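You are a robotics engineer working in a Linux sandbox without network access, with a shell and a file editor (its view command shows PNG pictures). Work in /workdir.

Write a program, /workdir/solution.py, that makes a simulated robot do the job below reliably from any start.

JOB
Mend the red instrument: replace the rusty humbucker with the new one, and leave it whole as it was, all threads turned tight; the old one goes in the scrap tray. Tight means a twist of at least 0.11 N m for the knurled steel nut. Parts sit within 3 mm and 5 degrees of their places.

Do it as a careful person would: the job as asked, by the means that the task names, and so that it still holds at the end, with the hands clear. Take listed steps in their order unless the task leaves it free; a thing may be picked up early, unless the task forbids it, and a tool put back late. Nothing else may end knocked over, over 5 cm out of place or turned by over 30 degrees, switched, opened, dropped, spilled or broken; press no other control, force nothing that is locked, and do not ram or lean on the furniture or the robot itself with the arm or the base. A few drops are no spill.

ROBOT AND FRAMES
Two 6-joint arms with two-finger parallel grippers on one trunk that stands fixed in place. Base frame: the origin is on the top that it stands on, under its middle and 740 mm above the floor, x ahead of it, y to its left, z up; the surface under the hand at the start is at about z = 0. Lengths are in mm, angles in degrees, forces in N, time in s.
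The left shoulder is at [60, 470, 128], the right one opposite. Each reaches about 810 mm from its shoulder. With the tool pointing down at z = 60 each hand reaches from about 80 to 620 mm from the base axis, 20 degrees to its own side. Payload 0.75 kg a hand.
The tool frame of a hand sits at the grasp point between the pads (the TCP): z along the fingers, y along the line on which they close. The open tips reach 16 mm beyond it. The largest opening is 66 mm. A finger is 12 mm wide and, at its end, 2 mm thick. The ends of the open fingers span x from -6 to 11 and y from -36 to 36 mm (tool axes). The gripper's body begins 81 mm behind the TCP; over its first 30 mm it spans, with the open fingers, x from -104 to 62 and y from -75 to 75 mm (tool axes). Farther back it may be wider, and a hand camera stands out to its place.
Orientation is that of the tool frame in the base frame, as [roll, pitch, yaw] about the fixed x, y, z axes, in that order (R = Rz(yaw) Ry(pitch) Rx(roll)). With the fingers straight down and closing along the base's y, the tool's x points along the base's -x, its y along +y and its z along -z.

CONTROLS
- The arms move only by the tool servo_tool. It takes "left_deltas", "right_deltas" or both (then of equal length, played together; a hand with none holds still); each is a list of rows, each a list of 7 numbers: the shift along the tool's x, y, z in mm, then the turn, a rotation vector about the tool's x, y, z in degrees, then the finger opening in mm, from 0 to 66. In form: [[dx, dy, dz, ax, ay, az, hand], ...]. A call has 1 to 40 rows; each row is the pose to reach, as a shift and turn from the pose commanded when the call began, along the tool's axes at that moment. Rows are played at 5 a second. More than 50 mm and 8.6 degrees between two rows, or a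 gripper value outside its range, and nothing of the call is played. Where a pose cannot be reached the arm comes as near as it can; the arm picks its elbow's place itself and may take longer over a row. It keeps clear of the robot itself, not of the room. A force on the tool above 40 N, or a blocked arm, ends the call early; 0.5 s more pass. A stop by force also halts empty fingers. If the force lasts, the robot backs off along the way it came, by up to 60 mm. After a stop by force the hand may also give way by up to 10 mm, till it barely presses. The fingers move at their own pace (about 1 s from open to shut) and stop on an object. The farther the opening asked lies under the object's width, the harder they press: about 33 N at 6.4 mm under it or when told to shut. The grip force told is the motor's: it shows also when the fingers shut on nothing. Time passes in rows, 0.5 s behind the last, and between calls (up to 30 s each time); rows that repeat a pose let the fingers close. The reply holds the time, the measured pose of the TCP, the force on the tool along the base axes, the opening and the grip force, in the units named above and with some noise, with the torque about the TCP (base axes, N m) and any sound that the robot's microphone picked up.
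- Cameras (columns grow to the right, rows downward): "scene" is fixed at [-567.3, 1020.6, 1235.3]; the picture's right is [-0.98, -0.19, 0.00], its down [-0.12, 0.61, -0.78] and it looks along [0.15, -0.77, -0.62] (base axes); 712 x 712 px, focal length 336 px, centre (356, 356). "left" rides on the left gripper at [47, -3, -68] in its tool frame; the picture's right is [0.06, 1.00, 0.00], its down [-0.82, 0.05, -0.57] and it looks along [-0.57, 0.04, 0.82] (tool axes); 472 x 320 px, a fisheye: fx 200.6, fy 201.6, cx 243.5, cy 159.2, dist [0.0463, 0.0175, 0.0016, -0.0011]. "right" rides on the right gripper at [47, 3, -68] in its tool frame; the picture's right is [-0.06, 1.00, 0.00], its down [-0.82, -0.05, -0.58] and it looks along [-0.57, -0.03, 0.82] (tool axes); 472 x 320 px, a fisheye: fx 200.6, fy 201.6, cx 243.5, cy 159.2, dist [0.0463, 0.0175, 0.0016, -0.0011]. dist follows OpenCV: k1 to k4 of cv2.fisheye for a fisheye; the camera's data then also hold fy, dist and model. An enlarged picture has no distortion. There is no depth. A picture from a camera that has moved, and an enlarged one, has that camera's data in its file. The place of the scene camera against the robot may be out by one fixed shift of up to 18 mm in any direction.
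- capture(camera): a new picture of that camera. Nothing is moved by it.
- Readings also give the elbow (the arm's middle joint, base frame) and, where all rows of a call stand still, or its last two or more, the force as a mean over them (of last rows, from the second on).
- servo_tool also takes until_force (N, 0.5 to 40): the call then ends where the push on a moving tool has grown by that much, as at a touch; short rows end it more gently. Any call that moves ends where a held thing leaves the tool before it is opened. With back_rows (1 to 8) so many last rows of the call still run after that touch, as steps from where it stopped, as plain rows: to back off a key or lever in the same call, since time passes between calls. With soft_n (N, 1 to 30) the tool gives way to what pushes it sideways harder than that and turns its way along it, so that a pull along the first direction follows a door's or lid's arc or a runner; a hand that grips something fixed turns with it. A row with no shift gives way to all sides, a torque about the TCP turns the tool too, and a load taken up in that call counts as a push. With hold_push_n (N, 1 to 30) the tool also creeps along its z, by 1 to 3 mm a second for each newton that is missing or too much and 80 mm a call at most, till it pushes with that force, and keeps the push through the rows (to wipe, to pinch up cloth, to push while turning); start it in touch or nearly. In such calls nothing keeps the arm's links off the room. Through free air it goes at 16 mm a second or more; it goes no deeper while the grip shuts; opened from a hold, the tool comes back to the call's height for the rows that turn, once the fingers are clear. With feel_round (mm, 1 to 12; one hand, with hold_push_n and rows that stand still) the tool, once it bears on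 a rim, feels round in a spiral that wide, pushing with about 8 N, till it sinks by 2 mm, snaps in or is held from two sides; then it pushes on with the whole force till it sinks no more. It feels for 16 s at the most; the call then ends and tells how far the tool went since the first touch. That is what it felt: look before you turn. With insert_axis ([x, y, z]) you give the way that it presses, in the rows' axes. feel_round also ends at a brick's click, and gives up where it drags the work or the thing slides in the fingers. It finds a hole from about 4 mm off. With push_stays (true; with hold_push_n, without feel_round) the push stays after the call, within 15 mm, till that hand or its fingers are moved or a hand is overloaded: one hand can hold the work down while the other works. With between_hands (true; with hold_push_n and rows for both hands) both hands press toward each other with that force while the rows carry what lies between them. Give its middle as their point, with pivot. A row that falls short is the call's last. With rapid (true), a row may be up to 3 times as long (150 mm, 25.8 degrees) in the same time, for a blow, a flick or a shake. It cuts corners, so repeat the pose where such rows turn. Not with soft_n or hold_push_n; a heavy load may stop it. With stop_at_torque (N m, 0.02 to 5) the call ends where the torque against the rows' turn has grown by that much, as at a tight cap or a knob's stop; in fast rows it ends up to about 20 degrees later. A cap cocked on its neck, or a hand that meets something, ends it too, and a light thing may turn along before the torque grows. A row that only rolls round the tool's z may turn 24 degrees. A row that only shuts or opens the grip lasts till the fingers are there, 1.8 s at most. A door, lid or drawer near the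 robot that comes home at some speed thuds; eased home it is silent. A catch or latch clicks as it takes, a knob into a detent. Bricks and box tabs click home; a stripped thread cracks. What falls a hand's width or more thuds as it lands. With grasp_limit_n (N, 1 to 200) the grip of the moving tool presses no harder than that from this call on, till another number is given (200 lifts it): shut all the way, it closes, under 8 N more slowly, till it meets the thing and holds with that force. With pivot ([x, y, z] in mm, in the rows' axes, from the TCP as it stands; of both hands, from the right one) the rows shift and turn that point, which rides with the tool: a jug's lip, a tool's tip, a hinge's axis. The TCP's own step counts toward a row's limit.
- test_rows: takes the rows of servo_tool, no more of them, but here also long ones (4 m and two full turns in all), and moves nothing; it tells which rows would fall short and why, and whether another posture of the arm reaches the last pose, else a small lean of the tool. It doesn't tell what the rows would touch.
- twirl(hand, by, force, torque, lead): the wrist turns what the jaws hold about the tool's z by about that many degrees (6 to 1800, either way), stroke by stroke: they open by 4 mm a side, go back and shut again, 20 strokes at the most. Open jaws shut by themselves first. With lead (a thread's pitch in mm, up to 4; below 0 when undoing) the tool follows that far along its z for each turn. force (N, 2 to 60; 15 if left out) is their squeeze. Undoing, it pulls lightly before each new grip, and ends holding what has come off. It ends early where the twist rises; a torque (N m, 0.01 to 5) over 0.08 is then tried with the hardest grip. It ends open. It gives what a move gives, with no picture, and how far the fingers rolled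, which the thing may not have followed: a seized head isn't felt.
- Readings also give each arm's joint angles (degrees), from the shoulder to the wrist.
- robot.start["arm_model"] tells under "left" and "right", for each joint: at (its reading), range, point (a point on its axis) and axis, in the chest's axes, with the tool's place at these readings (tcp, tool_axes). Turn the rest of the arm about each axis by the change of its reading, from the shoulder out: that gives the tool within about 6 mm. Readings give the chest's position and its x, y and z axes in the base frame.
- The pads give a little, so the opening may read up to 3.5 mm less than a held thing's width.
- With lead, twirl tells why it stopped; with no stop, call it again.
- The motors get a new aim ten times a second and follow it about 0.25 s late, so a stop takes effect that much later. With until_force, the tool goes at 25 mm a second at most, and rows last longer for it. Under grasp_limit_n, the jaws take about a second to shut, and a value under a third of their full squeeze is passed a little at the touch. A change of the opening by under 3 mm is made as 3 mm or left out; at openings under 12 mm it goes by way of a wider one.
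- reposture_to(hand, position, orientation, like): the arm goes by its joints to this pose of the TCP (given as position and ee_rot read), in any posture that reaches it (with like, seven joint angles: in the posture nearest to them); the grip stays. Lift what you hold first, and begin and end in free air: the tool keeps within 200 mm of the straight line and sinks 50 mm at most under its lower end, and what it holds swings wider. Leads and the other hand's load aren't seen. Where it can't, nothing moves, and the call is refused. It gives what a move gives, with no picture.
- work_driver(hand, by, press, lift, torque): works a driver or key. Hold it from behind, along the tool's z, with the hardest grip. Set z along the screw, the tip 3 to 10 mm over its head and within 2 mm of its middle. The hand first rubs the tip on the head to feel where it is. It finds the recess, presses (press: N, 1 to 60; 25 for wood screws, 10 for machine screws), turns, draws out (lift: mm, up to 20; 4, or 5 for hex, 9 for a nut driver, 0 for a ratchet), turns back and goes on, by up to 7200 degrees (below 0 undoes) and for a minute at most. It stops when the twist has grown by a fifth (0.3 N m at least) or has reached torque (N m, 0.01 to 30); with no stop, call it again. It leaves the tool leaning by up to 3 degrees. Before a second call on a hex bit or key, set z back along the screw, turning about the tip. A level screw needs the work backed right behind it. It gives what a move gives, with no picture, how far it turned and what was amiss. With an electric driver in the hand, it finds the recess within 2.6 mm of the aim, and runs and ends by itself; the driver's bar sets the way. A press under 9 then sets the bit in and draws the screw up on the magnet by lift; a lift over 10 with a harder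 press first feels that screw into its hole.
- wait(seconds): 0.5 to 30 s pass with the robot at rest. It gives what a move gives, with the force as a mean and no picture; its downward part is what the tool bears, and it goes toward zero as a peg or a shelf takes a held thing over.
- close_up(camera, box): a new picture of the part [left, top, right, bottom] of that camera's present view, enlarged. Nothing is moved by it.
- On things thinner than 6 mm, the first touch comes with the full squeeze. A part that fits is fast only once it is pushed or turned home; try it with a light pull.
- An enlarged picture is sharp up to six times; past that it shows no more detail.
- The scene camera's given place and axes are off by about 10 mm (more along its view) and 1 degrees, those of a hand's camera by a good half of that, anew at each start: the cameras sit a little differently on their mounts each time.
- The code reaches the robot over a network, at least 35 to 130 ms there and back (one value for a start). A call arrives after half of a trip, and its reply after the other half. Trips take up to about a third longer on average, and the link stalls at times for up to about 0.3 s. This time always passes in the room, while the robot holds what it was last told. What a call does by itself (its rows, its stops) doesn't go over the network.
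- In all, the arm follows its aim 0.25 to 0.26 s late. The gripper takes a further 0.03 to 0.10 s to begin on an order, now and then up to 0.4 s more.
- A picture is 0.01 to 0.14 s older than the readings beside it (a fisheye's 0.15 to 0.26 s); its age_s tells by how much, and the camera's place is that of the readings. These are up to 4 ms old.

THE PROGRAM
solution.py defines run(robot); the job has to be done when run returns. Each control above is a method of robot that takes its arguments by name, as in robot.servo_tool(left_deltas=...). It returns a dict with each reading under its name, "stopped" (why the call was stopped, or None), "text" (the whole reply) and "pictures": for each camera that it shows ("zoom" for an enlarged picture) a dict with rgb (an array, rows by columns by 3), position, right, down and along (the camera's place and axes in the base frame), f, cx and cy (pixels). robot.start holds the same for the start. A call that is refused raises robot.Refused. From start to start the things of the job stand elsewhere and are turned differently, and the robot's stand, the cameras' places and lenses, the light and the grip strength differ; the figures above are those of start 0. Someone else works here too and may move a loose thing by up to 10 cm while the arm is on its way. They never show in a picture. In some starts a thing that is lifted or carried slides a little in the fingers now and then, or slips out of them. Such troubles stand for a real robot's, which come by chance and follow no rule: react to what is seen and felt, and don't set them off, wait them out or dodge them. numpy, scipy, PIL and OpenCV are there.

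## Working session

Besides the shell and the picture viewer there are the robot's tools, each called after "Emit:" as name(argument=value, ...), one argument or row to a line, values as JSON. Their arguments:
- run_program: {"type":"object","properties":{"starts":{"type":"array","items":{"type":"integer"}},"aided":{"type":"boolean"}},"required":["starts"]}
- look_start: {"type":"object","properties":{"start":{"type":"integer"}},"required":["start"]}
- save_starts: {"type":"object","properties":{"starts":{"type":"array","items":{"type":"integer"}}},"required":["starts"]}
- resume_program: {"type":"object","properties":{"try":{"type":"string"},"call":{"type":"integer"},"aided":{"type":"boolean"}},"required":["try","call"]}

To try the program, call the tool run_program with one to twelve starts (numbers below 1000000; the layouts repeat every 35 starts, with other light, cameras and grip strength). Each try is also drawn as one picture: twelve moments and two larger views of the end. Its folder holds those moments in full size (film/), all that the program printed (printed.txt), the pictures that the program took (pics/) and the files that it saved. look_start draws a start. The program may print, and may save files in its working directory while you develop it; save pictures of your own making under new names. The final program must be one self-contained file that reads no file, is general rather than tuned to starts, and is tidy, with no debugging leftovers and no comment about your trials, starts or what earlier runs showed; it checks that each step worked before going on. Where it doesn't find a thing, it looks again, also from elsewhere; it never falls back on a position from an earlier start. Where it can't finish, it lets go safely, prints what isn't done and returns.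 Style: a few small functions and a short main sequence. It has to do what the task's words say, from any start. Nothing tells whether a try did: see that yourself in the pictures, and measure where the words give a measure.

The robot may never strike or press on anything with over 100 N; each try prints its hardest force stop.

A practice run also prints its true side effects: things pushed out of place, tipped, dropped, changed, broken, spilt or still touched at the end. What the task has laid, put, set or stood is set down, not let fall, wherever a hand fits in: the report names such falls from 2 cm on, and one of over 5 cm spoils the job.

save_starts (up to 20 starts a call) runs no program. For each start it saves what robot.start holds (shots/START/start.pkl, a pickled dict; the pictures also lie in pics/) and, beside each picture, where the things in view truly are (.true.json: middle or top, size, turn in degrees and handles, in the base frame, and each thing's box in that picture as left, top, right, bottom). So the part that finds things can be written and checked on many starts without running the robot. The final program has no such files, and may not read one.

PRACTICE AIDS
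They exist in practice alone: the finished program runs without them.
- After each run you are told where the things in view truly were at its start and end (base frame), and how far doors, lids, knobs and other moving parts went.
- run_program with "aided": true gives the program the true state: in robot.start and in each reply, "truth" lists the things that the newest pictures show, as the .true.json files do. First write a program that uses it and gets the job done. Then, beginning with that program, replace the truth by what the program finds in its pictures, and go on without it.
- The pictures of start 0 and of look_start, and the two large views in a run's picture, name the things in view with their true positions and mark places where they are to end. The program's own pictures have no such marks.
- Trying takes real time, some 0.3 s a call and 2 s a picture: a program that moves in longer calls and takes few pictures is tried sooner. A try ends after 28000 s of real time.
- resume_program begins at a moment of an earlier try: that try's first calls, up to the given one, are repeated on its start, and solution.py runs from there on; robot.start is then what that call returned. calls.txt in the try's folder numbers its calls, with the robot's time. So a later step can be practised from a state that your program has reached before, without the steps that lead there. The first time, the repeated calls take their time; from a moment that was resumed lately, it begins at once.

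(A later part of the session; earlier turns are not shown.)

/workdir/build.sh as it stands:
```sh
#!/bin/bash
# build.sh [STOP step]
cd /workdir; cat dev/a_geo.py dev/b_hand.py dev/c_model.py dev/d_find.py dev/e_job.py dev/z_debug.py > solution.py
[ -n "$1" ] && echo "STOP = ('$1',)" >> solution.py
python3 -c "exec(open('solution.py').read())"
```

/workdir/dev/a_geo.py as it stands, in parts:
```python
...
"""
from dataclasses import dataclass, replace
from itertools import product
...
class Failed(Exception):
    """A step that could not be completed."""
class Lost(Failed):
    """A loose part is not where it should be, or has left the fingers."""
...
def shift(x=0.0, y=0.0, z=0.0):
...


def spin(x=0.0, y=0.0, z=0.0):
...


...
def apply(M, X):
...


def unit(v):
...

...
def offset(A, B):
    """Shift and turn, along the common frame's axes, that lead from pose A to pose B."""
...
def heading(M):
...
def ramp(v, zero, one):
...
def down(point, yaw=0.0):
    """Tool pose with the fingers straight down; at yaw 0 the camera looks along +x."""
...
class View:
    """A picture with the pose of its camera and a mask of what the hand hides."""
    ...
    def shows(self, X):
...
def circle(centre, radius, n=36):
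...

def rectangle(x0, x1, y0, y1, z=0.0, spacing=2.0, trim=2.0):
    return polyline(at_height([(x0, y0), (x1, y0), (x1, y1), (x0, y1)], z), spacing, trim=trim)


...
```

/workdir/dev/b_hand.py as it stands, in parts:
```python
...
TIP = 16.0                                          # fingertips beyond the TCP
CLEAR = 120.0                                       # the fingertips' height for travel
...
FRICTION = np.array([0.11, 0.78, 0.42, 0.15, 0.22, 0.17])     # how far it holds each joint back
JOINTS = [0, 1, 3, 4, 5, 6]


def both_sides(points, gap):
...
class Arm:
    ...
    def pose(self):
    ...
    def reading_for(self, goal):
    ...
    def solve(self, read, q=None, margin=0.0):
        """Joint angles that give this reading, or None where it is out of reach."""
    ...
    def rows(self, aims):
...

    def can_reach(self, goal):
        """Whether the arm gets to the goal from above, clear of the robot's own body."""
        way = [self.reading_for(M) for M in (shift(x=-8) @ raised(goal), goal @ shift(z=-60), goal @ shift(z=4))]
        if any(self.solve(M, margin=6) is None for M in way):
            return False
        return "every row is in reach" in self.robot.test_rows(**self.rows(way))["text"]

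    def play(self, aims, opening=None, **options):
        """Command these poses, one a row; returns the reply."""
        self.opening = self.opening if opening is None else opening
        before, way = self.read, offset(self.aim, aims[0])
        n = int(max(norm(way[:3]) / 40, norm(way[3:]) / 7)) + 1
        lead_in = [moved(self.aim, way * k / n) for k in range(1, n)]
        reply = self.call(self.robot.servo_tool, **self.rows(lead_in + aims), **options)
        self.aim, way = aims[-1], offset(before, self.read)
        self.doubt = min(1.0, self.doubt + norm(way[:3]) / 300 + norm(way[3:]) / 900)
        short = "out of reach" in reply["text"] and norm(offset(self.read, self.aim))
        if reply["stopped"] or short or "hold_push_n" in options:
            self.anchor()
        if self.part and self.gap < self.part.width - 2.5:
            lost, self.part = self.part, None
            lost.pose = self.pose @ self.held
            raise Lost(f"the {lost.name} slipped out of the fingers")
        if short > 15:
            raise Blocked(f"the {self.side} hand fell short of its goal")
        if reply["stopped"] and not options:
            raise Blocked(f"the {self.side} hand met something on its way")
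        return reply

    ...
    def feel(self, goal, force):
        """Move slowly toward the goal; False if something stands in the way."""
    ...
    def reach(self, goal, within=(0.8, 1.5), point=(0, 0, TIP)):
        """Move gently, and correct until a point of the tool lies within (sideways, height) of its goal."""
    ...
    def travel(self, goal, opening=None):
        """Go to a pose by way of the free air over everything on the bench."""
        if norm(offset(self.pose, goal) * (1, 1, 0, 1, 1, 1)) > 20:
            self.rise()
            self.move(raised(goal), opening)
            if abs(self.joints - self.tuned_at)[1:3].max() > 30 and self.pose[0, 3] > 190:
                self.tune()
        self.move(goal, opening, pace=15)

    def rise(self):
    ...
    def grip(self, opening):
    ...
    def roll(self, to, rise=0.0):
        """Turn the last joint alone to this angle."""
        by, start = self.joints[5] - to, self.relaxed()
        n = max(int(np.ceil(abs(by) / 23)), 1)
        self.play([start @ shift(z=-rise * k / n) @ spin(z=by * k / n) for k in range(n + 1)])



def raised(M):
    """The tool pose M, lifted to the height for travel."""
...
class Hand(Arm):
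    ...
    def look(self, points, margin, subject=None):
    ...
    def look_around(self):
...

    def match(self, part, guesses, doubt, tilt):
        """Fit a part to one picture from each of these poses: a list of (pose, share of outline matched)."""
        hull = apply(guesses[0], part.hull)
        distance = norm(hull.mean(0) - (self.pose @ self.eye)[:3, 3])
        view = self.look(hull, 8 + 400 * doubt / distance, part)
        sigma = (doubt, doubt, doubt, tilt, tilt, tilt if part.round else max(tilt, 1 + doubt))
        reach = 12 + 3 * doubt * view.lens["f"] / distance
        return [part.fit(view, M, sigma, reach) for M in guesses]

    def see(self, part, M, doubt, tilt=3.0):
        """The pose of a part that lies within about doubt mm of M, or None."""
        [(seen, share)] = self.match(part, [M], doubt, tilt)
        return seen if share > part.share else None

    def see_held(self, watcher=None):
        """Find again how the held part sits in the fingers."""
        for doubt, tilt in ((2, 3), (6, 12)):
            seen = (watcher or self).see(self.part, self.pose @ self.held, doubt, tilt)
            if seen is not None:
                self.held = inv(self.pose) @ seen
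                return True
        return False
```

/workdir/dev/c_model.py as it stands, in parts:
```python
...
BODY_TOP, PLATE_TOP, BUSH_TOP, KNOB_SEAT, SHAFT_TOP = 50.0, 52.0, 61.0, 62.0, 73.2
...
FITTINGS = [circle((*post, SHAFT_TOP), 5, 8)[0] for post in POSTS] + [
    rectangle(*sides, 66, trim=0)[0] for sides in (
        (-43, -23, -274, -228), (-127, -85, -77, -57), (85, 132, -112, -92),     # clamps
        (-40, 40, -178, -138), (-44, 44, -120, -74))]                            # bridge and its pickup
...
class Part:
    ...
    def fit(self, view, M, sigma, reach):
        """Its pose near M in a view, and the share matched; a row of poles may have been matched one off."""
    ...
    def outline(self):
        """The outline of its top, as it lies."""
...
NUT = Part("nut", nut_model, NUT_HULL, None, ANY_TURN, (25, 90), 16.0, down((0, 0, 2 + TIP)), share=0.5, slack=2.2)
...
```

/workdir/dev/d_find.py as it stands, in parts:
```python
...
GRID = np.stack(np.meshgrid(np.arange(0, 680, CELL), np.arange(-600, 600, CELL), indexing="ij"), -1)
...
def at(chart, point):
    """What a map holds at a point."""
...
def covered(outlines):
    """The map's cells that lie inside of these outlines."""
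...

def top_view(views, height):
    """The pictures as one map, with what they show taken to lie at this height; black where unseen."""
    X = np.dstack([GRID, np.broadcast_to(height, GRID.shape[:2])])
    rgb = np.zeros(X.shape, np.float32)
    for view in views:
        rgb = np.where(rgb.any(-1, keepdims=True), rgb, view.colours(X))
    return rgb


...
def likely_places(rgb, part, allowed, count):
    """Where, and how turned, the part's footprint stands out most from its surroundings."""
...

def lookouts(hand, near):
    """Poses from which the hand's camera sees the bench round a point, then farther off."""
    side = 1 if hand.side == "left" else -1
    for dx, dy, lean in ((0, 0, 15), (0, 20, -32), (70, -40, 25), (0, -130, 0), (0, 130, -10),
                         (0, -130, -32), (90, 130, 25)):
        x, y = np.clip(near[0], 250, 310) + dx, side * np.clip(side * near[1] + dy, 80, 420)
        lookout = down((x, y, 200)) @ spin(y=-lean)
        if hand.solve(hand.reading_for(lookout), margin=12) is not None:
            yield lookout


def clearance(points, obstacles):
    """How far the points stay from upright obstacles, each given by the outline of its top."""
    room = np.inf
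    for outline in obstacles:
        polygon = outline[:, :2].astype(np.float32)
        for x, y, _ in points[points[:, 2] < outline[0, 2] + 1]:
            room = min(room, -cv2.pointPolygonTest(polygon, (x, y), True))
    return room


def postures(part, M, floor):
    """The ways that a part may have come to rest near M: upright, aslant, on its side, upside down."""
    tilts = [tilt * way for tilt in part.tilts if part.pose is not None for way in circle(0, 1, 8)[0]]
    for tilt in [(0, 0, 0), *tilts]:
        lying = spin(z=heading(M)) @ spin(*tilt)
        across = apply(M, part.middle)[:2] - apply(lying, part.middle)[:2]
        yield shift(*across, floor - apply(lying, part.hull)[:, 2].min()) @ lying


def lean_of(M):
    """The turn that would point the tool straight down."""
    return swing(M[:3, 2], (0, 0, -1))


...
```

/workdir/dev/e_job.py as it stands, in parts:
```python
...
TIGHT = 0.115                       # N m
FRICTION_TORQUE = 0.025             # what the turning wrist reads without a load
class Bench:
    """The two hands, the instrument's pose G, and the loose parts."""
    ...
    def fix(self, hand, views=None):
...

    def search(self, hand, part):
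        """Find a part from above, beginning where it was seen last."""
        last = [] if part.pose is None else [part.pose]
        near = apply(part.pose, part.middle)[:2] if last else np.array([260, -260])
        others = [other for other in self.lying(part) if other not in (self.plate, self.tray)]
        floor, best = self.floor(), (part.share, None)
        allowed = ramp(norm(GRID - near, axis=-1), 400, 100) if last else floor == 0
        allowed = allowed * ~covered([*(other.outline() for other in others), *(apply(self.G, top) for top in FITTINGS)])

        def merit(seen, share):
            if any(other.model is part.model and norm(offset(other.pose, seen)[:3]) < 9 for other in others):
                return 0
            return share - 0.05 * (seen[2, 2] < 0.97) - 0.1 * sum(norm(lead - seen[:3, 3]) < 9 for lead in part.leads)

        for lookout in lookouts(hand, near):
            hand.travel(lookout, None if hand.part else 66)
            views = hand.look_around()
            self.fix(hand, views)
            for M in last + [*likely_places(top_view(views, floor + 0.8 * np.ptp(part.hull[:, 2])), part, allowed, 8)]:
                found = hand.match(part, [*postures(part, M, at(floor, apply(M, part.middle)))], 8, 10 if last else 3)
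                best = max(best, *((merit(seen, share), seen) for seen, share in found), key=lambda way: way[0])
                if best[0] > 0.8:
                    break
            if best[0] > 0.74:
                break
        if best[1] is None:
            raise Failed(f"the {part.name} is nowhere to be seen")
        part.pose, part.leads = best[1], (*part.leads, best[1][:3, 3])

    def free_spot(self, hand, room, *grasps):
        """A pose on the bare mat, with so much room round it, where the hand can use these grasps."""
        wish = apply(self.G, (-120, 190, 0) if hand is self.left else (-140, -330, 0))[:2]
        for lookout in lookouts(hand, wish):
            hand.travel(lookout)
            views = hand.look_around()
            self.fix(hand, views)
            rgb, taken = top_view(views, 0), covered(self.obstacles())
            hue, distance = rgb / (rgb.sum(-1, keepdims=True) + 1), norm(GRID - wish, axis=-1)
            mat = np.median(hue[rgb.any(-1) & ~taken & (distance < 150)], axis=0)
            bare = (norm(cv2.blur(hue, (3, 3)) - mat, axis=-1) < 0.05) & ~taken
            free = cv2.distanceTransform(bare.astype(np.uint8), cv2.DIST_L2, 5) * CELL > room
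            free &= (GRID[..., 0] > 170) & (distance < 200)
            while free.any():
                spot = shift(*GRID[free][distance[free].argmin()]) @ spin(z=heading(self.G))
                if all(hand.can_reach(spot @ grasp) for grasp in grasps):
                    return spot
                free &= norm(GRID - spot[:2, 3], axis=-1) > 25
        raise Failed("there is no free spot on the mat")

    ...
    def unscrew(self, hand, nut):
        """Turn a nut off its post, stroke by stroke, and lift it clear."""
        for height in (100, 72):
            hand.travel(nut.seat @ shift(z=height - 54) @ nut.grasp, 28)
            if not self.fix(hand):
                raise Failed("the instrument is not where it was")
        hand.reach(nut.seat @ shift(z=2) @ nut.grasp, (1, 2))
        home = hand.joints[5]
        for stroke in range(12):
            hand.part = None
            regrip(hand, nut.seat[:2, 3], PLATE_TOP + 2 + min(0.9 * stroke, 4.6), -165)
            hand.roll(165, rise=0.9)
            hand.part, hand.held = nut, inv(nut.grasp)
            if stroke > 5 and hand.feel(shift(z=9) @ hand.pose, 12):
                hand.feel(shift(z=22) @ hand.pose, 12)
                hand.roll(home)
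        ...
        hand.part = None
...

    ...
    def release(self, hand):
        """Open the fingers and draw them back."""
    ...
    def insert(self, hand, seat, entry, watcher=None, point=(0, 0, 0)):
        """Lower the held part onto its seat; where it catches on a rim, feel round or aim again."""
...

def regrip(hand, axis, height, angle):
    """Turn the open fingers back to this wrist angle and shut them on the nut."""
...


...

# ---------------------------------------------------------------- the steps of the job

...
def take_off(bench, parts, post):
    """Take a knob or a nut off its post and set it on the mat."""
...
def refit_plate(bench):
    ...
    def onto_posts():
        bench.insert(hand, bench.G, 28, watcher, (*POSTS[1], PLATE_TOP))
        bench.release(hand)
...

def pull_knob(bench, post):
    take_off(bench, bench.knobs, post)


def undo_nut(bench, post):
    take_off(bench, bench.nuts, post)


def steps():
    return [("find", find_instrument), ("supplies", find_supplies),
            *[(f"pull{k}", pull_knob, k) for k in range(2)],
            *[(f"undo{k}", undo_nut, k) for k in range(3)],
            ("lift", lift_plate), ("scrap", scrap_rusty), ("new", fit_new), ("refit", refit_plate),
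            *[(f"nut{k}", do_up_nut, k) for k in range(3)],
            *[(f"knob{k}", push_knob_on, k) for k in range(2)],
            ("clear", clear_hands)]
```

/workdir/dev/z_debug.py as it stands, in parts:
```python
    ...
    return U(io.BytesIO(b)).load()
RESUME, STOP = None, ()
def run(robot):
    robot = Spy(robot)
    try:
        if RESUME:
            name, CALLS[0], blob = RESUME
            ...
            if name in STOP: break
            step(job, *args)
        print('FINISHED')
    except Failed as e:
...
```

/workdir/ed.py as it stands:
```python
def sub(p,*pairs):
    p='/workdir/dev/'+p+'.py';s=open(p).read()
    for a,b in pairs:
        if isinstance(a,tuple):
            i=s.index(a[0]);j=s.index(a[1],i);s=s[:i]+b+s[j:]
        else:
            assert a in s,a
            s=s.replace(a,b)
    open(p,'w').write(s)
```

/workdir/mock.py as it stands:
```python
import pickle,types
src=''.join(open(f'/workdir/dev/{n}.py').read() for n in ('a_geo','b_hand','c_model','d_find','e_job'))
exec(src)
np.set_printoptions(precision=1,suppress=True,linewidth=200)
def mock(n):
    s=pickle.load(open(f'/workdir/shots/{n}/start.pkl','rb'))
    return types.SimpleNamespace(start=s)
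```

```bash
cd /workdir && awk '/^== nut2/{f=1} f' runs/046_start1/printed.txt | grep -v '^$' | awk '/fit nut_model/{id=$3; if(id==last){ if($5>best)best=$5; n++; next} else {if(last)print "     (",last,n,"best",best,")"; last=id;best=$5;n=1; print; next}} {print}' | cut -c1-170 | head -120; cat q7.py q8.py rp.py
```

```text
== nut2 call 888
 > choose_grasp [200.1 224.8   0.7   0.9   2.1] [ 0.  0.  0. -0. -0.  0.] 28.0
  l rise [274.5  18.1 136. ] miss [-0.3  1.5  0.6] [-0.3 -0.2  0. ] gap 26.9 c890 
  l travel [202.7 225.9 136. ] miss [-0.5 -0.9 -4. ] [0.3 0.6 0.4] gap 26.9 c891 
 > tune left sag [-0.05 -0.51 -0.47  0.07  0.06 -0.02] friction [0.1  0.62 0.45 0.13 0.18 0.14]
  l travel [202.7 225.9  78.6] miss [-0.  -0.7  0.4] [-0.2 -0.  -0.1] gap 26.9 c897 
   fit nut_model #[153] share 0.80 d [ 1.52 -0.67 -0.49] [ 0.84 -0.4   0.06]
  l travel [202.5 224.2  32.2] miss [-0.9 -0.8  0.6] [-0.1 -0.4 -0.4] gap 26.9 c899 
     ( #[153] 1 best 0.80 )
   fit nut_model #[154] share 0.00 d [ 0. -0. -0.] [ 0.  0. -0.]
Trying again: the nut is not where it was
  l grip at [203.1 225.1  31.4] j6 53.3 F [-2.2, 3.3, -0.4] Tz 0.02 gap 37.8 c901 
  l release [204.5 225.   71.4] miss [-0.6  0.1 -0.7] [0.3 0.1 0.2] gap 37.8 c902 
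  l rise [205.  224.9 136. ] miss [ 1.1 -1.2 -1.4] [ 0.  -0.  -0.1] gap 37.8 c903 
  l travel [250.  224.2 200. ] miss [ 0.9 -1.1 -0.6] [ 0.  -0.2  0. ] gap 65.9 c904 
  l travel [250.  224.2 200. ] miss [0.1 0.5 0. ] [ 0.2 -0.1 -0. ] gap 65.9 c905 
   fit closed_model #[155, 156] share 0.83 d [-1.43  0.63 -1.74] [ 0.94 -0.19  0.1 ]
   fit closed_model #[155, 156] share 0.83 d [-1.46  0.61 -1.76] [ 0.94 -0.2   0.1 ]
 > fix True [ 2.18 -0.37  2.54 -1.41 -1.37  3.89]
     ( #[154] 1 best 0.00 )
   fit nut_model #[157] share 0.00 d [0. 0. 0.] [0. 0. 0.]
     ( #[157] 17 best 0.00 )
   fit nut_model #[158] share 0.00 d [0. 0. 0.] [0. 0. 0.]
     ( #[158] 17 best 0.00 )
   fit nut_model #[159] share 0.00 d [0. 0. 0.] [0. 0. 0.]
     ( #[159] 17 best 0.00 )
   fit nut_model #[160] share 0.00 d [0. 0. 0.] [0. 0. 0.]
     ( #[160] 17 best 0.00 )
   fit nut_model #[161] share 0.09 d [-12.02   5.65  -9.87] [-0.39  1.25  0.33]
     ( #[161] 17 best 0.47 )
   fit nut_model #[162] share 0.25 d [ 0.42 -0.39  8.72] [-1.49 -5.98 -0.02]
     ( #[162] 17 best 0.59 )
   fit nut_model #[163] share 0.12 d [ 1.66 -0.98 -0.7 ] [0.43 1.16 0.01]
     ( #[163] 17 best 0.57 )
   fit nut_model #[164] share 0.33 d [3.82 4.08 1.69] [-5.07 12.12  1.64]
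     ( #[164] 17 best 0.60 )
   fit nut_model #[165] share 0.27 d [ 2.82  1.55 -5.44] [ 5.41 -0.44 -0.4 ]
  l travel [250.  244.2 200. ] miss [-1.9  1.   2. ] [-0.1  0.2 -0.1] gap 65.9 c917 
  l travel [250.  244.2 200. ] miss [-0.9  0.5  1.4] [-0.1  0.1 -0.1] gap 65.9 c918 
   fit closed_model #[166, 167] share 0.00 d [-0.  0.  0.] [ 0.  0. -0.]
   fit closed_model #[166, 167] share 0.00 d [-0.  0.  0.] [ 0.  0. -0.]
 > fix False [ 2.18 -0.37  2.54 -1.41 -1.37  3.89]
     ( #[165] 17 best 0.40 )
   fit nut_model #[168] share 0.00 d [0. 0. 0.] [0. 0. 0.]
     ( #[168] 17 best 0.00 )
   fit nut_model #[169] share 0.15 d [10.9   1.46 -1.62] [1.88 1.56 0.56]
     ( #[169] 17 best 0.37 )
   fit nut_model #[170] share 0.80 d [0.07 0.29 5.82] [-3.67 -0.78 -1.92]
 > search nut [130.2 240.    6.2   1.8   3.7]
 > choose_grasp [130.2 240.    6.2   1.8   3.7] [-0.   -0.    0.02 -0.    0.   -0.  ] 28.0
  l travel [130.4 245.1 136. ] miss [ 0.8  0.9 -0.9] [0.2 0.  0. ] gap 27.9 c925 
  l travel [130.4 245.1  84.1] miss [0.8 0.6 1. ] [-0.   0.   0.1] gap 27.9 c926 
     ( #[170] 17 best 0.84 )
   fit nut_model #[171] share 0.04 d [0.96 4.06 0.36] [ 0.67  0.58 -0.04]
Trying again: the nut is not where it was
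  l grip at [128.9 244.8  81.9] j6 67.6 F [0.0, 0.7, -1.7] Tz -0.01 gap 38.9 c928 
  l release [129.2 247.3 121.9] miss [ 1.   1.  -1.7] [0.2 0.  0.3] gap 38.9 c929 
  l rise [128.2 246.3 136. ] miss [ 0.3  0.  -0.4] [ 0.1  0.  -0. ] gap 38.9 c930 
  l travel [250.  240.3 200. ] miss [0.6 2.1 1.8] [-0.2 -0.5  0. ] gap 65.9 c931 
  l travel [250.  240.3 200. ] miss [ 0.1 -0.2 -0.3] [-0.1  0.  -0.1] gap 65.9 c932 
   fit closed_model #[172, 173] share 0.83 d [-0.09  0.1   0.11] [0.06 0.05 0.08]
   fit closed_model #[172, 173] share 0.83 d [-0.09  0.1   0.12] [0.06 0.05 0.08]
 > fix True [ 2.27 -0.47  2.43 -1.47 -1.42  3.81]
     ( #[171] 1 best 0.04 )
   fit nut_model #[174] share 0.00 d [-0. -0.  0.] [ 0.  0. -0.]
     ( #[174] 17 best 0.00 )
   fit nut_model #[175] share 0.00 d [0. 0. 0.] [0. 0. 0.]
     ( #[175] 17 best 0.00 )
   fit nut_model #[176] share 0.00 d [0. 0. 0.] [0. 0. 0.]
     ( #[176] 17 best 0.00 )
   fit nut_model #[177] share 0.00 d [0. 0. 0.] [0. 0. 0.]
     ( #[177] 17 best 0.00 )
   fit nut_model #[178] share 0.18 d [-0.9   9.44 -0.88] [ 0.15 -1.9   0.03]
     ( #[178] 17 best 0.57 )
   fit nut_model #[179] share 0.00 d [0. 0. 0.] [0. 0. 0.]
     ( #[179] 17 best 0.00 )
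   fit nut_model #[180] share 0.09 d [ 0.89 -0.51  0.84] [-5.49 -0.27 -0.03]
     ( #[180] 17 best 0.27 )
   fit nut_model #[181] share 0.24 d [-12.02   5.39  -5.72] [31.35  9.48  0.07]
     ( #[181] 17 best 0.50 )
   fit nut_model #[182] share 0.24 d [1.09 0.84 4.19] [ 2.95  2.97 -0.17]
  l travel [250.  260.3 200. ] miss [-0.2  0.4  1.2] [0.2 0.1 0.1] gap 65.9 c944 
  l travel [250.  260.3 200. ] miss [-0.5 -0.   1.1] [0.1 0.2 0.1] gap 65.9 c945 
   fit closed_model #[183, 184] share 0.00 d [-0.  0.  0.] [ 0.  0. -0.]
   fit closed_model #[183, 184] share 0.00 d [-0.  0.  0.] [ 0.  0. -0.]
 > fix False [ 2.27 -0.47  2.43 -1.47 -1.42  3.81]
     ( #[182] 17 best 0.68 )
   fit nut_model #[185] share 0.75 d [-0.27 -0.54  6.22] [-4.01 -1.02 -0.19]
     ( #[185] 17 best 0.81 )
   fit nut_model #[186] share 0.09 d [11.    3.93 -0.84] [7.1  4.89 0.07]
     ( #[186] 17 best 0.43 )
   fit nut_model #[187] share 0.79 d [ 0.07 -0.31  6.32] [-4.16 -0.9  -1.28]
     ( #[187] 17 best 0.80 )
   fit nut_model #[188] share 0.31 d [ 7.77  0.96 -0.09] [7.12 6.04 0.11]
     ( #[188] 17 best 0.44 )
   fit nut_model #[189] share 0.24 d [-1.77  1.15  4.68] [-4.92  1.28 -0.14]
     ( #[189] 17 best 0.32 )
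   fit nut_model #[190] share 0.16 d [-3.92  1.01  2.63] [2.61 3.68 0.04]
     ( #[190] 17 best 0.45 )
   fit nut_model #[191] share 0.18 d [-2.71 10.6   5.64] [3.32 0.81 0.15]
     ( #[191] 17 best 0.55 )
   fit nut_model #[192] share 0.12 d [ 2.9   5.93 -1.47] [-1.56 -1.01 -0.04]
     ( #[192] 17 best 0.56 )
   fit nut_model #[193] share 0.26 d [7.54 4.92 0.74] [ 3.42  0.53 -0.63]
  l travel [320.  200.3 200. ] miss [ 1.8 -1.3 -0.4] [-0.1 -0.1  0.2] gap 65.9 c957 
  l travel [320.  200.3 200. ] miss [0.2 0.8 1.1] [ 0.  -0.2 -0.1] gap 65.9 c958 
   fit closed_model #[194, 195] share 0.88 d [ 1.13  0.21 -0.53] [0.56 0.18 0.39]
 > fix True [ 1.13 -0.67  2.95 -2.04 -1.58  3.42]
     ( #[193] 17 best 0.45 )
   fit nut_model #[196] share 0.00 d [-0. -0.  0.] [ 0.  0. -0.]
     ( #[196] 17 best 0.00 )
   fit nut_model #[197] share 0.00 d [0. 0. 0.] [0. 0. 0.]
     ( #[197] 17 best 0.00 )
   fit nut_model #[198] share 0.00 d [0. 0. 0.] [0. 0. 0.]
     ( #[198] 17 best 0.00 )
   fit nut_model #[199] share 0.00 d [0. 0. 0.] [0. 0. 0.]
     ( #[199] 17 best 0.00 )
   fit nut_model #[200] share 0.00 d [0. 0. 0.] [0. 0. 0.]
     ( #[200] 17 best 0.00 )
   fit nut_model #[201] share 0.00 d [0. 0. 0.] [0. 0. 0.]
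"""posture fits on logged close-ups near tilted things"""
import time
exec(open('/workdir/rp.py').read().split("if __name__")[0])
for run,part,name,c,fl in (('043_start27',RUSTY,'rusty_model',(366,-14,56),50),('043_start31',KNOB,'knob_model',(269,-32,79),50)):
    L=load(run);G=[f['M0'] for l in L if l['tag']=='pull0' for f in l['fits'] if f['name']=='closed_model'][0]
    gy=-62.6 if run.endswith('31') else -12.6
    c=apply(G@inv(shift(365.4,gy,0)),c);part=replace(part,pose=np.eye(4))
    for f,vs in groups(L,name):
        v=vs[0]
        if v.id<(43 if part.round else 70):continue
        hit=v.shows(c+np.array([(0,0,0),(10,10,0),(-10,-10,0)])).all()
        M=shift(*(c[:2]+(6,-5))) if hit else f['M0']
        t=time.time();dist=norm(c-v.camera[:3,3])
        gs=[*postures(part,M,fl if hit else 50*(M[2,3]>30))]
        R=[part.fit(v,g,(8,8,8,10,10,10),12+24*v.lens['f']/dist) for g in gs]
        k=np.argmax([r[1]-.05*(i>0) for i,r in enumerate(R)]);S=R[k][0]
        if hit or R[k][1]>.6:print(run,v.id,hit,k,round(R[0][1],2),round(R[k][1],2),(apply(S,part.middle)-c).round(1),swing((0,0,1),S[:3,2]).round(),round(time.time()-t,1))
"""top views of lookouts with candidates: q8.py RUN PART x y ids"""
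import sys
exec(open('/workdir/rp.py').read().split("if __name__")[0])
from lm import grid
run,part,c=sys.argv[1],globals()[sys.argv[2]],np.array(sys.argv[3:5],float)
L=load(run);gy=-62.6 if int(run.split('start')[1])%35==31 else -12.6
gs={g[1][0].id:g for n in ('closed_model','open_model') for g in groups(L,n)};ims=[]
for i in map(int,sys.argv[5:]):
    f,vs=gs[i];G=f['M0'];T=shift(365.4,gy,0)@inv(G)
    for v in vs:v.camera=T@((G@inv(f['M'])) if f['share']>.68 else np.eye(4))@v.camera
    body=covered([apply(T@G,BODY)]);rgb=top_view(vs,body*BODY_TOP+0.8*part.top);im=rgb.astype(np.uint8)
    for k,M in enumerate(likely_places(rgb,part,~body,8)):cv2.putText(im,str(k),tuple(map(int,cells(M[:2,3]))),0,.4,(0,255,0))
    cv2.circle(im,tuple(map(int,cells(c))),25,(255,0,255))
    ims.append(im[:260,:330] if c[1]<0 else im[:260,230:560])
grid(ims,3,330)
"""replay logged fits with the present models: rp.py RUN NAME"""
import sys
exec(open('/workdir/mock.py').read())
np.set_printoptions(precision=2)
def load(run):
    L=pickle.load(open(f'/workdir/runs/{run}/log.pkl','rb'))
    for l in L:l['pic']['rgb']=cv2.imdecode(l['pic']['rgb'],1)
    return L
def groups(L,name):
    G={}
    for i,l in enumerate(L):
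        for f in l['fits']:
            if f['name']==name:
                v=View(l['pic'],f['camera']);v.hidden=np.unpackbits(f['hidden'])[:v.hidden.size].reshape(v.hidden.shape);v.gap=l['gap'];v.id=i;v.log=l
                G.setdefault((f['M0'].tobytes(),f['M'].tobytes(),f['reach']),(f,[]))[1].append(v)
    return list(G.values())
def dd(M,f):
    d=M@inv(f['M0']);return np.r_[apply(d,f['pivot'])-f['pivot'],rotvec(d)]
def resid(views,model,M,k):
    """median signed offset in mm-ish px of the k-th edge group"""
    J,pl,w=measure(views,lambda e,v:[model(e,v)[k]],M,M[:3,3],3)
    ok=w[:,0]>.2
    if ok.sum()<4:return (0,np.nan)
    return int(ok.sum()),round(float(np.median(pl[ok,0]/norm(J[ok,:2],axis=1))),2)
if __name__=='__main__':
    L=load(sys.argv[1]);model=globals()[sys.argv[2]]
    for f,vs in groups(L,sys.argv[2]):
        M,sh=fit(vs,model,f['M0'],f['pivot'],f['sigma'],f['reach'])
        print([v.id for v in vs],vs[0].log['pose'][:3,3].round(),f"{f['share']:.2f}",dd(f['M'],f),f'| {sh:.2f}',dd(M,f)-dd(f['M'],f),*[resid(vs,model,M,int(k)) for k in sys.argv[3:]])
```

```bash
cd /workdir && cp -r dev dev_046 && python3 - <<'E'
from ed import sub
sub('a_geo',
('''def rectangle(''','''def around(M, radius):
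    """Eight poses in a level ring round the pose M."""
    return [shift(*step) @ M for step in circle(0, radius, 8)[0]]


def rectangle('''))
sub('b_hand',
('self.pose[0, 3] > 190','self.pose[0, 3] > 220'),
('''for k in range(n + 1)])



def raised''','''for k in range(n + 1)])


def raised'''),
(('    def match(self','    def see_held'),'''    def match(self, part, guesses, doubt, tilt):
        """Fit a part to one picture from each of these poses: yields (pose, share of outline matched)."""
        hull = np.concatenate([apply(M, part.hull) for M in guesses])
        distance = norm(hull.mean(0) - (self.pose @ self.eye)[:3, 3])
        view = self.look(hull, 8 + 400 * doubt / distance, part)
        sigma = (doubt, doubt, doubt, tilt, tilt, tilt if part.round else max(tilt, 1 + doubt))
        for M in guesses:
            yield part.fit(view, M, sigma, 12 + 3 * doubt * view.lens["f"] / distance)

    def see(self, part, M, doubt, tilt=3.0):
        """The pose of a part that lies within about doubt mm of M, or None."""
        [(seen, share)] = self.match(part, [M], doubt, tilt)
        if share < SURE and doubt > 7:
            for other, more in self.match(part, around(M, 2 * doubt), doubt, tilt):
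                if more > SURE:
                    return other
        return seen if share > part.share else None

'''),
('JOINTS = [0, 1, 3, 4, 5, 6]\n','JOINTS = [0, 1, 3, 4, 5, 6]\nSURE = 0.74                                         # so much of an outline is not matched by chance\n'),
(('    def can_reach','    def play'),'''    def can_pass(self, way):
        """Whether the arm gets through these poses, clear of the robot's own body."""
        way = [self.reading_for(M) for M in way]
        if any(self.solve(M, margin=6) is None for M in way):
            return False
        return "every row is in reach" in self.robot.test_rows(**self.rows(way))["text"]

    def can_reach(self, goal):
        return self.can_pass([shift(x=-8) @ raised(goal), goal @ shift(z=-60), goal @ shift(z=4)])

'''),
)
sub('d_find',
(('def lookouts','def clearance'),'''def lookouts(hand, near, closely=False):
    """Poses from which the hand's camera sees the bench round a point, then farther off."""
    side = 1 if hand.side == "left" else -1
    above = down((max(near[0] - 20, 150), near[1], CLEAR + TIP))
    if closely and hand.can_pass([above, shift(x=-12) @ above]):
        yield above
    for dx, dy, lean in ((0, 0, 15), (0, 20, -32), (70, -40, 25), (0, -130, 0), (0, 130, -10),
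                         (0, -130, -32), (90, 130, 25)):
        x, y = np.clip(near[0], 250, 310) + dx, side * np.clip(side * near[1] + dy, 80, 420)
        lookout = down((x, y, 200)) @ spin(y=-lean)
        if hand.solve(hand.reading_for(lookout), margin=12) is not None:
            yield lookout


'''),
(('def postures','def lean_of'),'''def postures(part, M, floor):
    """The ways that a part may have come to rest near M: upright, aslant, on its side, upside down."""
    tilts = [tilt * way for tilt in part.tilts if part.pose is not None for way in circle(0, 1, 8)[0]]
    ways = []
    for tilt in [(0, 0, 0), *tilts]:
        lying = spin(z=heading(M)) @ spin(*tilt)
        across = apply(M, part.middle)[:2] - apply(lying, part.middle)[:2]
        ways.append(shift(*across, floor - apply(lying, part.hull)[:, 2].min()) @ lying)
    return ways + around(ways[0], 14)


'''),
('''def top_view(views, height):
    """The pictures as one map, with what they show taken to lie at this height; black where unseen."""
    X = np.dstack([GRID, np.broadcast_to(height, GRID.shape[:2])])
''','''def relief(height):
    return np.dstack([GRID, np.broadcast_to(height, GRID.shape[:2])])


def top_view(views, height):
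    """The pictures as one map, with what they show taken to lie at this height; black where unseen."""
    X = relief(height)
'''))
sub('e_job',
(('    def search(','    def free_spot'),'''    def search(self, hand, part):
        """Find a part from above, beginning where it was seen last."""
        last = [] if part.pose is None else [part.pose]
        near = apply(part.pose, part.middle)[:2] if last else np.array([260, -260])
        others = [other for other in self.lying(part) if other not in (self.plate, self.tray)]
        taken = covered([*(other.outline() for other in others), *(apply(self.G, top) for top in FITTINGS)])
        floor, best = self.floor(), (part.share, None)
        chance = ramp(norm(GRID - near, axis=-1), 400, 120) if last else floor == 0

        def merit(seen, share):
            if any(other.model is part.model and norm(offset(other.pose, seen)[:3]) < 9 for other in others):
                return 0
            edge_on = abs(seen[:3, 2] @ unit((seen - hand.pose @ hand.eye)[:3, 3])) < 0.3
            misled = sum(norm(lead - seen[:3, 3]) < 9 for lead in part.leads)
            return share - 0.05 * (seen[2, 2] < 0.97) - 0.2 * edge_on - 0.05 * misled - 0.3 * (1 - at(chance, seen[:2, 3]))

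        for lookout in lookouts(hand, near, closely=bool(last)):
            hand.travel(lookout, None if hand.part else 66)
            views = hand.look_around()
            self.fix(hand, views)
            height = floor + 0.7 * np.ptp(part.hull[:, 2])
            allowed = chance * ~taken * View(hand.lens, hand.pose @ hand.eye).shows(relief(height))
            for M in last + [*likely_places(top_view(views, height), part, allowed, 8)]:
                found = hand.match(part, postures(part, M, at(floor, apply(M, part.middle))), 8, 10 if last else 3)
                best = max(best, *((merit(seen, share), seen) for seen, share in found), key=lambda way: way[0])
                if best[0] > SURE + 0.06:
                    break
            if best[0] > SURE:
                break
        if best[1] is None:
            raise Failed(f"the {part.name} is nowhere to be seen")
        part.pose, part.leads = best[1], (*part.leads, best[1][:3, 3])

'''),
('PLATE_TOP + 2 + min(0.9 * stroke, 4.6), -165)','PLATE_TOP + min(2.8 + 0.8 * stroke, 6.6), -165)'),
('hand.reach(nut.seat @ shift(z=2) @ nut.grasp, (1, 2))','hand.reach(nut.seat @ shift(z=2) @ nut.grasp, (1, 1.5))'),
(('def regrip(','# ---------------------------------------------------------------- the steps'),'''def regrip(hand, axis, height, angle, ahead=0.0):
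    """Turn the open fingers back to this wrist angle and shut them on the nut, so far ahead of the TCP."""
    for step, amount, slack in ((hand.grip, 28, 3.0), (hand.roll, angle, 1.3)):
        before = hand.joints
        step(amount)
        hand.sag[1:3] -= 0.5 * (hand.joints - before)[1:3]      # how the free arm creeps tells its sag
        goal = down((*axis, height + TIP), heading(hand.pose)) @ shift(x=-ahead)
        miss = offset(hand.pose, goal)
        if norm(miss[:2]) > slack or not -slack < miss[2] < 1.5:
            hand.reach(goal, (1, 1.3))
    if abs(hand.grip(0) - NUT.width) > 2.5:
        raise Lost("the nut is not on its post")


def screw_down(hand, axis):
    """Turn a nut down its thread, in small steps once it resists; returns the twist that it took."""
    for stroke in range(5):
        regrip(hand, axis, PLATE_TOP + 6.8 - 0.8 * stroke, 165)
        hand.roll(-165, rise=-0.9)
    twists, taken = [0.0], [0.0]
    for _ in range(7):
        regrip(hand, axis, PLATE_TOP + 3.3, 165, ahead=1.3)
        crept = 0.0                                             # how far the pads have rolled off the nut
        while hand.joints[5] > -153 and -3 < crept < 1:
            before, step = hand.pose, 4 if max(twists[-4:]) > 0.06 else 12
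            hand.roll(hand.joints[5] - step, rise=-step / 360)
            twists.append(hand.readings["wrist_torque"][2] - FRICTION_TORQUE)
            taken.append(max(taken[-1], np.mean(twists[-2:])))
            crept += (inv(before) @ hand.pose)[0, 3] * (step == 4)
            if taken[-1] > 1.6 * TIGHT or len(taken) > 30 and taken[-30] > TIGHT:
                return taken[-1]
    return taken[-1]


'''),
('bench.insert(hand, bench.G, 28, watcher','bench.insert(hand, bench.G, 31, watcher'),
(('def pull_knob(',''),'') if 0 else ('def pull_knob(','def pull_knob('),
)
s=open('dev/e_job.py').read()
s=s[:s.index('def pull_knob(')]+'''def pull_knob(bench, post):
    take_off(bench, bench.knobs, post)


def undo_nut(bench, post):
    take_off(bench, bench.nuts, post)


STEPS = [("find the instrument", find_instrument),
         ("find the scrap tray and the new humbucker", find_supplies),
         *[(f"pull knob {k + 1} off", pull_knob, k) for k in range(2)],
         *[(f"undo nut {k + 1}", undo_nut, k) for k in range(3)],
         ("lift the scratch plate", lift_plate),
         ("lay the rusty humbucker in the scrap tray", scrap_rusty),
         ("set the new humbucker in", fit_new),
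         ("put the scratch plate back", refit_plate),
         *[(f"do nut {k + 1} up tight", do_up_nut, k) for k in range(3)],
         *[(f"push knob {k + 1} on", push_knob_on, k) for k in range(2)],
         ("clear the hands", clear_hands)]


def carry_out(bench, step, *arguments):
    """Do a step; begin it again if a hand meets something or loses its load on the way."""
    for _ in range(2):
        try:
            return step(bench, *arguments)
        except (Lost, Blocked) as trouble:
            print("Beginning the step again:", trouble)
    step(bench, *arguments)


def let_go(bench, hand):
    """Lower what the hand holds until it rests, open the fingers and draw back."""
    with suppress(Failed, hand.robot.Refused):
        if hand.part:
            height = apply(hand.pose @ hand.held, hand.part.hull)[:, 2].min()
            hand.feel(shift(z=-height - 10) @ hand.pose, 8)
    with suppress(Failed, hand.robot.Refused):
        bench.release(hand)
        hand.rise()


def run(robot):
    bench = Bench(robot)
    for k, (_, *step) in enumerate(STEPS):
        try:
            carry_out(bench, *step)
        except (Failed, robot.Refused) as trouble:
            for hand in bench.hands:
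                let_go(bench, hand)
            print(f"Stopped: {trouble}. Not done:", "; ".join(name for name, *_ in STEPS[k:]))
            return
    print("The humbucker is replaced and the instrument is whole again.")
'''
open('dev/e_job.py','w').write(s)
sub('a_geo',('from dataclasses','from contextlib import suppress\nfrom dataclasses'))
sub('z_debug',
('RESUME, STOP = None, ()\n','''RESUME, STOP = None, ()
def steps():
    names = 'find supplies pull0 pull1 undo0 undo1 undo2 lift scrap new refit nut0 nut1 nut2 knob0 knob1 clear'.split()
    return [(n, *s[1:]) for n, s in zip(names, STEPS)]
'''),
('            step(job, *args)\n','            carry_out(job, step, *args)\n'))
E
sed -i 's/\^Trying|/^Trying|^Beginning|/' sm.sh
./build.sh pull0 && cat mock.py | head -30; cat l2.py; python3 l2.py
```

```text
import pickle,types
src=''.join(open(f'/workdir/dev/{n}.py').read() for n in ('a_geo','b_hand','c_model','d_find','e_job'))
exec(src)
np.set_printoptions(precision=1,suppress=True,linewidth=200)
def mock(n):
    s=pickle.load(open(f'/workdir/shots/{n}/start.pkl','rb'))
    return types.SimpleNamespace(start=s)
import json,glob,numpy as np,cv2
B=np.array([(-75,139),(-104,122),(-122,94),(-131,38),(-130,-44),(-145,-94),(-150,-150),(-144,-186),(-122,-230),(-102,-244),(-42,-244),(-42,-273),(-24,-273),(-24,-244),(54,-244),(100,-220),(131,-190),(138,-130),(130,-14),(120,14),(96,34),(14,50),(9,99),(-31,108)],np.float32)
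def R(a):a=np.radians(a);return np.array([[np.cos(a),np.sin(a)],[-np.sin(a),np.cos(a)]])
for n in range(35):
    T={}
    for f in glob.glob(f'shots/{n}/pics/*.true.json'):
        t=json.load(open(f))
        for k in (t['things'] if isinstance(t,dict) else t):
            if 'centre' in k and (k['name']!='leaflet' or k['centre'][1]<400): T[k['name']]=k
    g=np.array([366,-13-50*(n==31)]);h=T.get('new humbucker');tr=T.get('scrap tray');lf=T.get('leaflet')
    s=f'{n:2d}'
    if h:
        c=np.array(h['centre'][:2]);side=[np.array([(x,y) for x in (-8,0,8)])@R(h['yaw']+90)+c for y in (19,-19)]
        d=min(-cv2.pointPolygonTest(B,tuple(map(float,p-g)),True) for q in side for p in q)
        s+=f" new {c} {h['yaw']+90:5.0f} body {d:4.0f}"
        if tr:
            Q=(np.array([(-65,-65),(65,-65),(65,65),(-65,65)])@R(tr['yaw'])+tr['centre'][:2]).astype(np.float32)
            s+=f" tray {min(-cv2.pointPolygonTest(Q,tuple(map(float,p)),True) for q in side for p in q):4.0f}"
    if tr: s+=f" | tray {tr['centre'][:2]} {tr['yaw']+90:.0f}"
    if lf: s+=f" leaflet {lf['centre'][:2]} {lf['yaw']+90:.0f} end y {lf['centre'][1]-210}"
    print(s)
 0 new [ 169. -265.]   235 body   61 tray   61 | tray [319.0, -349.0] 9 leaflet [616.0, -102.0] -3 end y -312.0
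 1 new [ 253. -275.]   177 body    1 tray  201 | tray [519.0, -424.0] 5 leaflet [623.0, -112.0] -2 end y -322.0
 2 new [ 267. -391.]    14 body  100 tray   77 | tray [433.0, -359.0] -11 leaflet [630.0, -209.0] 0 end y -419.0
 3 new [ 237. -276.]   174 body   11 tray   66 | tray [375.0, -360.0] 1 leaflet [620.0, -174.0] 3 end y -384.0
 4 new [ 174. -270.]   -64 body   56 tray   89 | tray [332.0, -386.0] -82
 5 new [ 272. -349.]   -34 body   62 tray   61 | tray [410.0, -416.0] -4 leaflet [610.0, -142.0] -3 end y -352.0
 6 new [ 273. -289.]   188 body   12 tray   58 | tray [364.0, -426.0] 2 leaflet [617.0, -191.0] -3 end y -401.0
 7 new [ 124. -293.]   195 body  118 tray  329 | tray [527.0, -414.0] -1 leaflet [610.0, -68.0] 0 end y -278.0
 8 new [  78. -312.]    39 body  167 tray  204 | tray [362.0, -381.0] -21 leaflet [622.0, -113.0] 1 end y -323.0
 9 new [ 193. -332.]    88 body   85 tray   73 | tray [357.0, -387.0] 7
10 new [ 190. -351.]    20 body  102 tray  104 | tray [377.0, -356.0] -10 leaflet [608.0, -133.0] 1 end y -343.0
11 new [ 215. -429.]   119 body  159 tray  198 | tray [500.0, -393.0] -2
12 new [ 214. -368.]    13 body  102 tray   80 | tray [377.0, -353.0] 23 leaflet [618.0, -163.0] 4 end y -373.0
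13 new [ 294. -349.]   105 body   52 tray   49 | tray [431.0, -416.0] 2 leaflet [597.0, -64.0] 3 end y -274.0
14 new [ 197. -245.]     2 body   28 tray   89 | tray [368.0, -344.0] 22 leaflet [628.0, -214.0] -2 end y -424.0
15 new [  86. -244.]     6 body  132 tray  211 | tray [361.0, -364.0] -7 leaflet [629.0, -167.0] 0 end y -377.0
16 new [ 286. -292.]    36 body   15 tray   45 | tray [374.0, -421.0] -6 leaflet [598.0, -184.0] 1 end y -394.0
17 new [ 150. -329.]   -18 body  107 tray   97 | tray [343.0, -373.0] 25 leaflet [602.0, -61.0] 8 end y -271.0
18 new [  61. -158.]   244 body  134 tray  236 | tray [320.0, -390.0] 100 leaflet [600.0, -168.0] -1 end y -378.0
19 new [ 193. -292.]   -47 body   52 tray  144 | tray [410.0, -386.0] -7 leaflet [617.0, -127.0] 5 end y -337.0
20 new [ 122. -244.]   103 body   90 tray  165 | tray [355.0, -352.0] 258 leaflet [610.0, -57.0] -3 end y -267.0
21 new [ 256. -347.]   -45 body   71 tray  171 | tray [518.0, -422.0] 9 leaflet [609.0, -71.0] -1 end y -281.0
22 new [ 160. -305.]   -83 body   84 tray  119 | tray [382.0, -352.0] 20 leaflet [609.0, -187.0] 4 end y -397.0
23 new [ 178. -193.]    75 body   22 tray  182 | tray [377.0, -407.0] -12 leaflet [612.0, -87.0] -3 end y -297.0
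24 new [ 165. -306.]    68 body   86 tray   54 | tray [310.0, -365.0] 5 leaflet [615.0, -94.0] 3 end y -304.0
25 new [ 277. -338.]   -59 body   50 tray   39 | tray [400.0, -414.0] 1 leaflet [600.0, -157.0] 0 end y -367.0
26 new [ 131. -137.]   -78 body   66 tray  250 | tray [399.0, -354.0] 33 leaflet [619.0, -129.0] -3 end y -339.0
27 new [191.  10.]    86 body   25 tray  219 | tray [204.0, -309.0] 215 leaflet [605.0, -102.0] 3 end y -312.0
28 new [  94. -134.]    93 body  104 tray  247 | tray [297.0, -423.0] 0 leaflet [627.0, -79.0] -1 end y -289.0
29 new [ 157. -212.]   -12 body   52 tray  152 | tray [371.0, -356.0] 15 leaflet [611.0, -205.0] 4 end y -415.0
30 new [ 202. -308.]   102 body   58 tray  124 | tray [408.0, -399.0] -1 leaflet [601.0, -167.0] 2 end y -377.0
31 new [ 137. -188.]   116 body   61 tray  198 | tray [287.0, -438.0] 143 leaflet [608.0, -117.0] 5 end y -327.0
32 new [ 168. -298.]   -15 body   74 tray  168 | tray [412.0, -388.0] 4 leaflet [597.0, -81.0] 1 end y -291.0
33 new [181. -46.]    52 body   35 tray  198 | tray [275.0, -337.0] -13 leaflet [603.0, -131.0] 1 end y -341.0
34 new [ 227. -301.]   224 body   46 tray  100 | tray [410.0, -328.0] -7 leaflet [616.0, -139.0] 3 end y -349.0
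```

```bash
cd /workdir && ./build.sh
```

```text
(no output)
```

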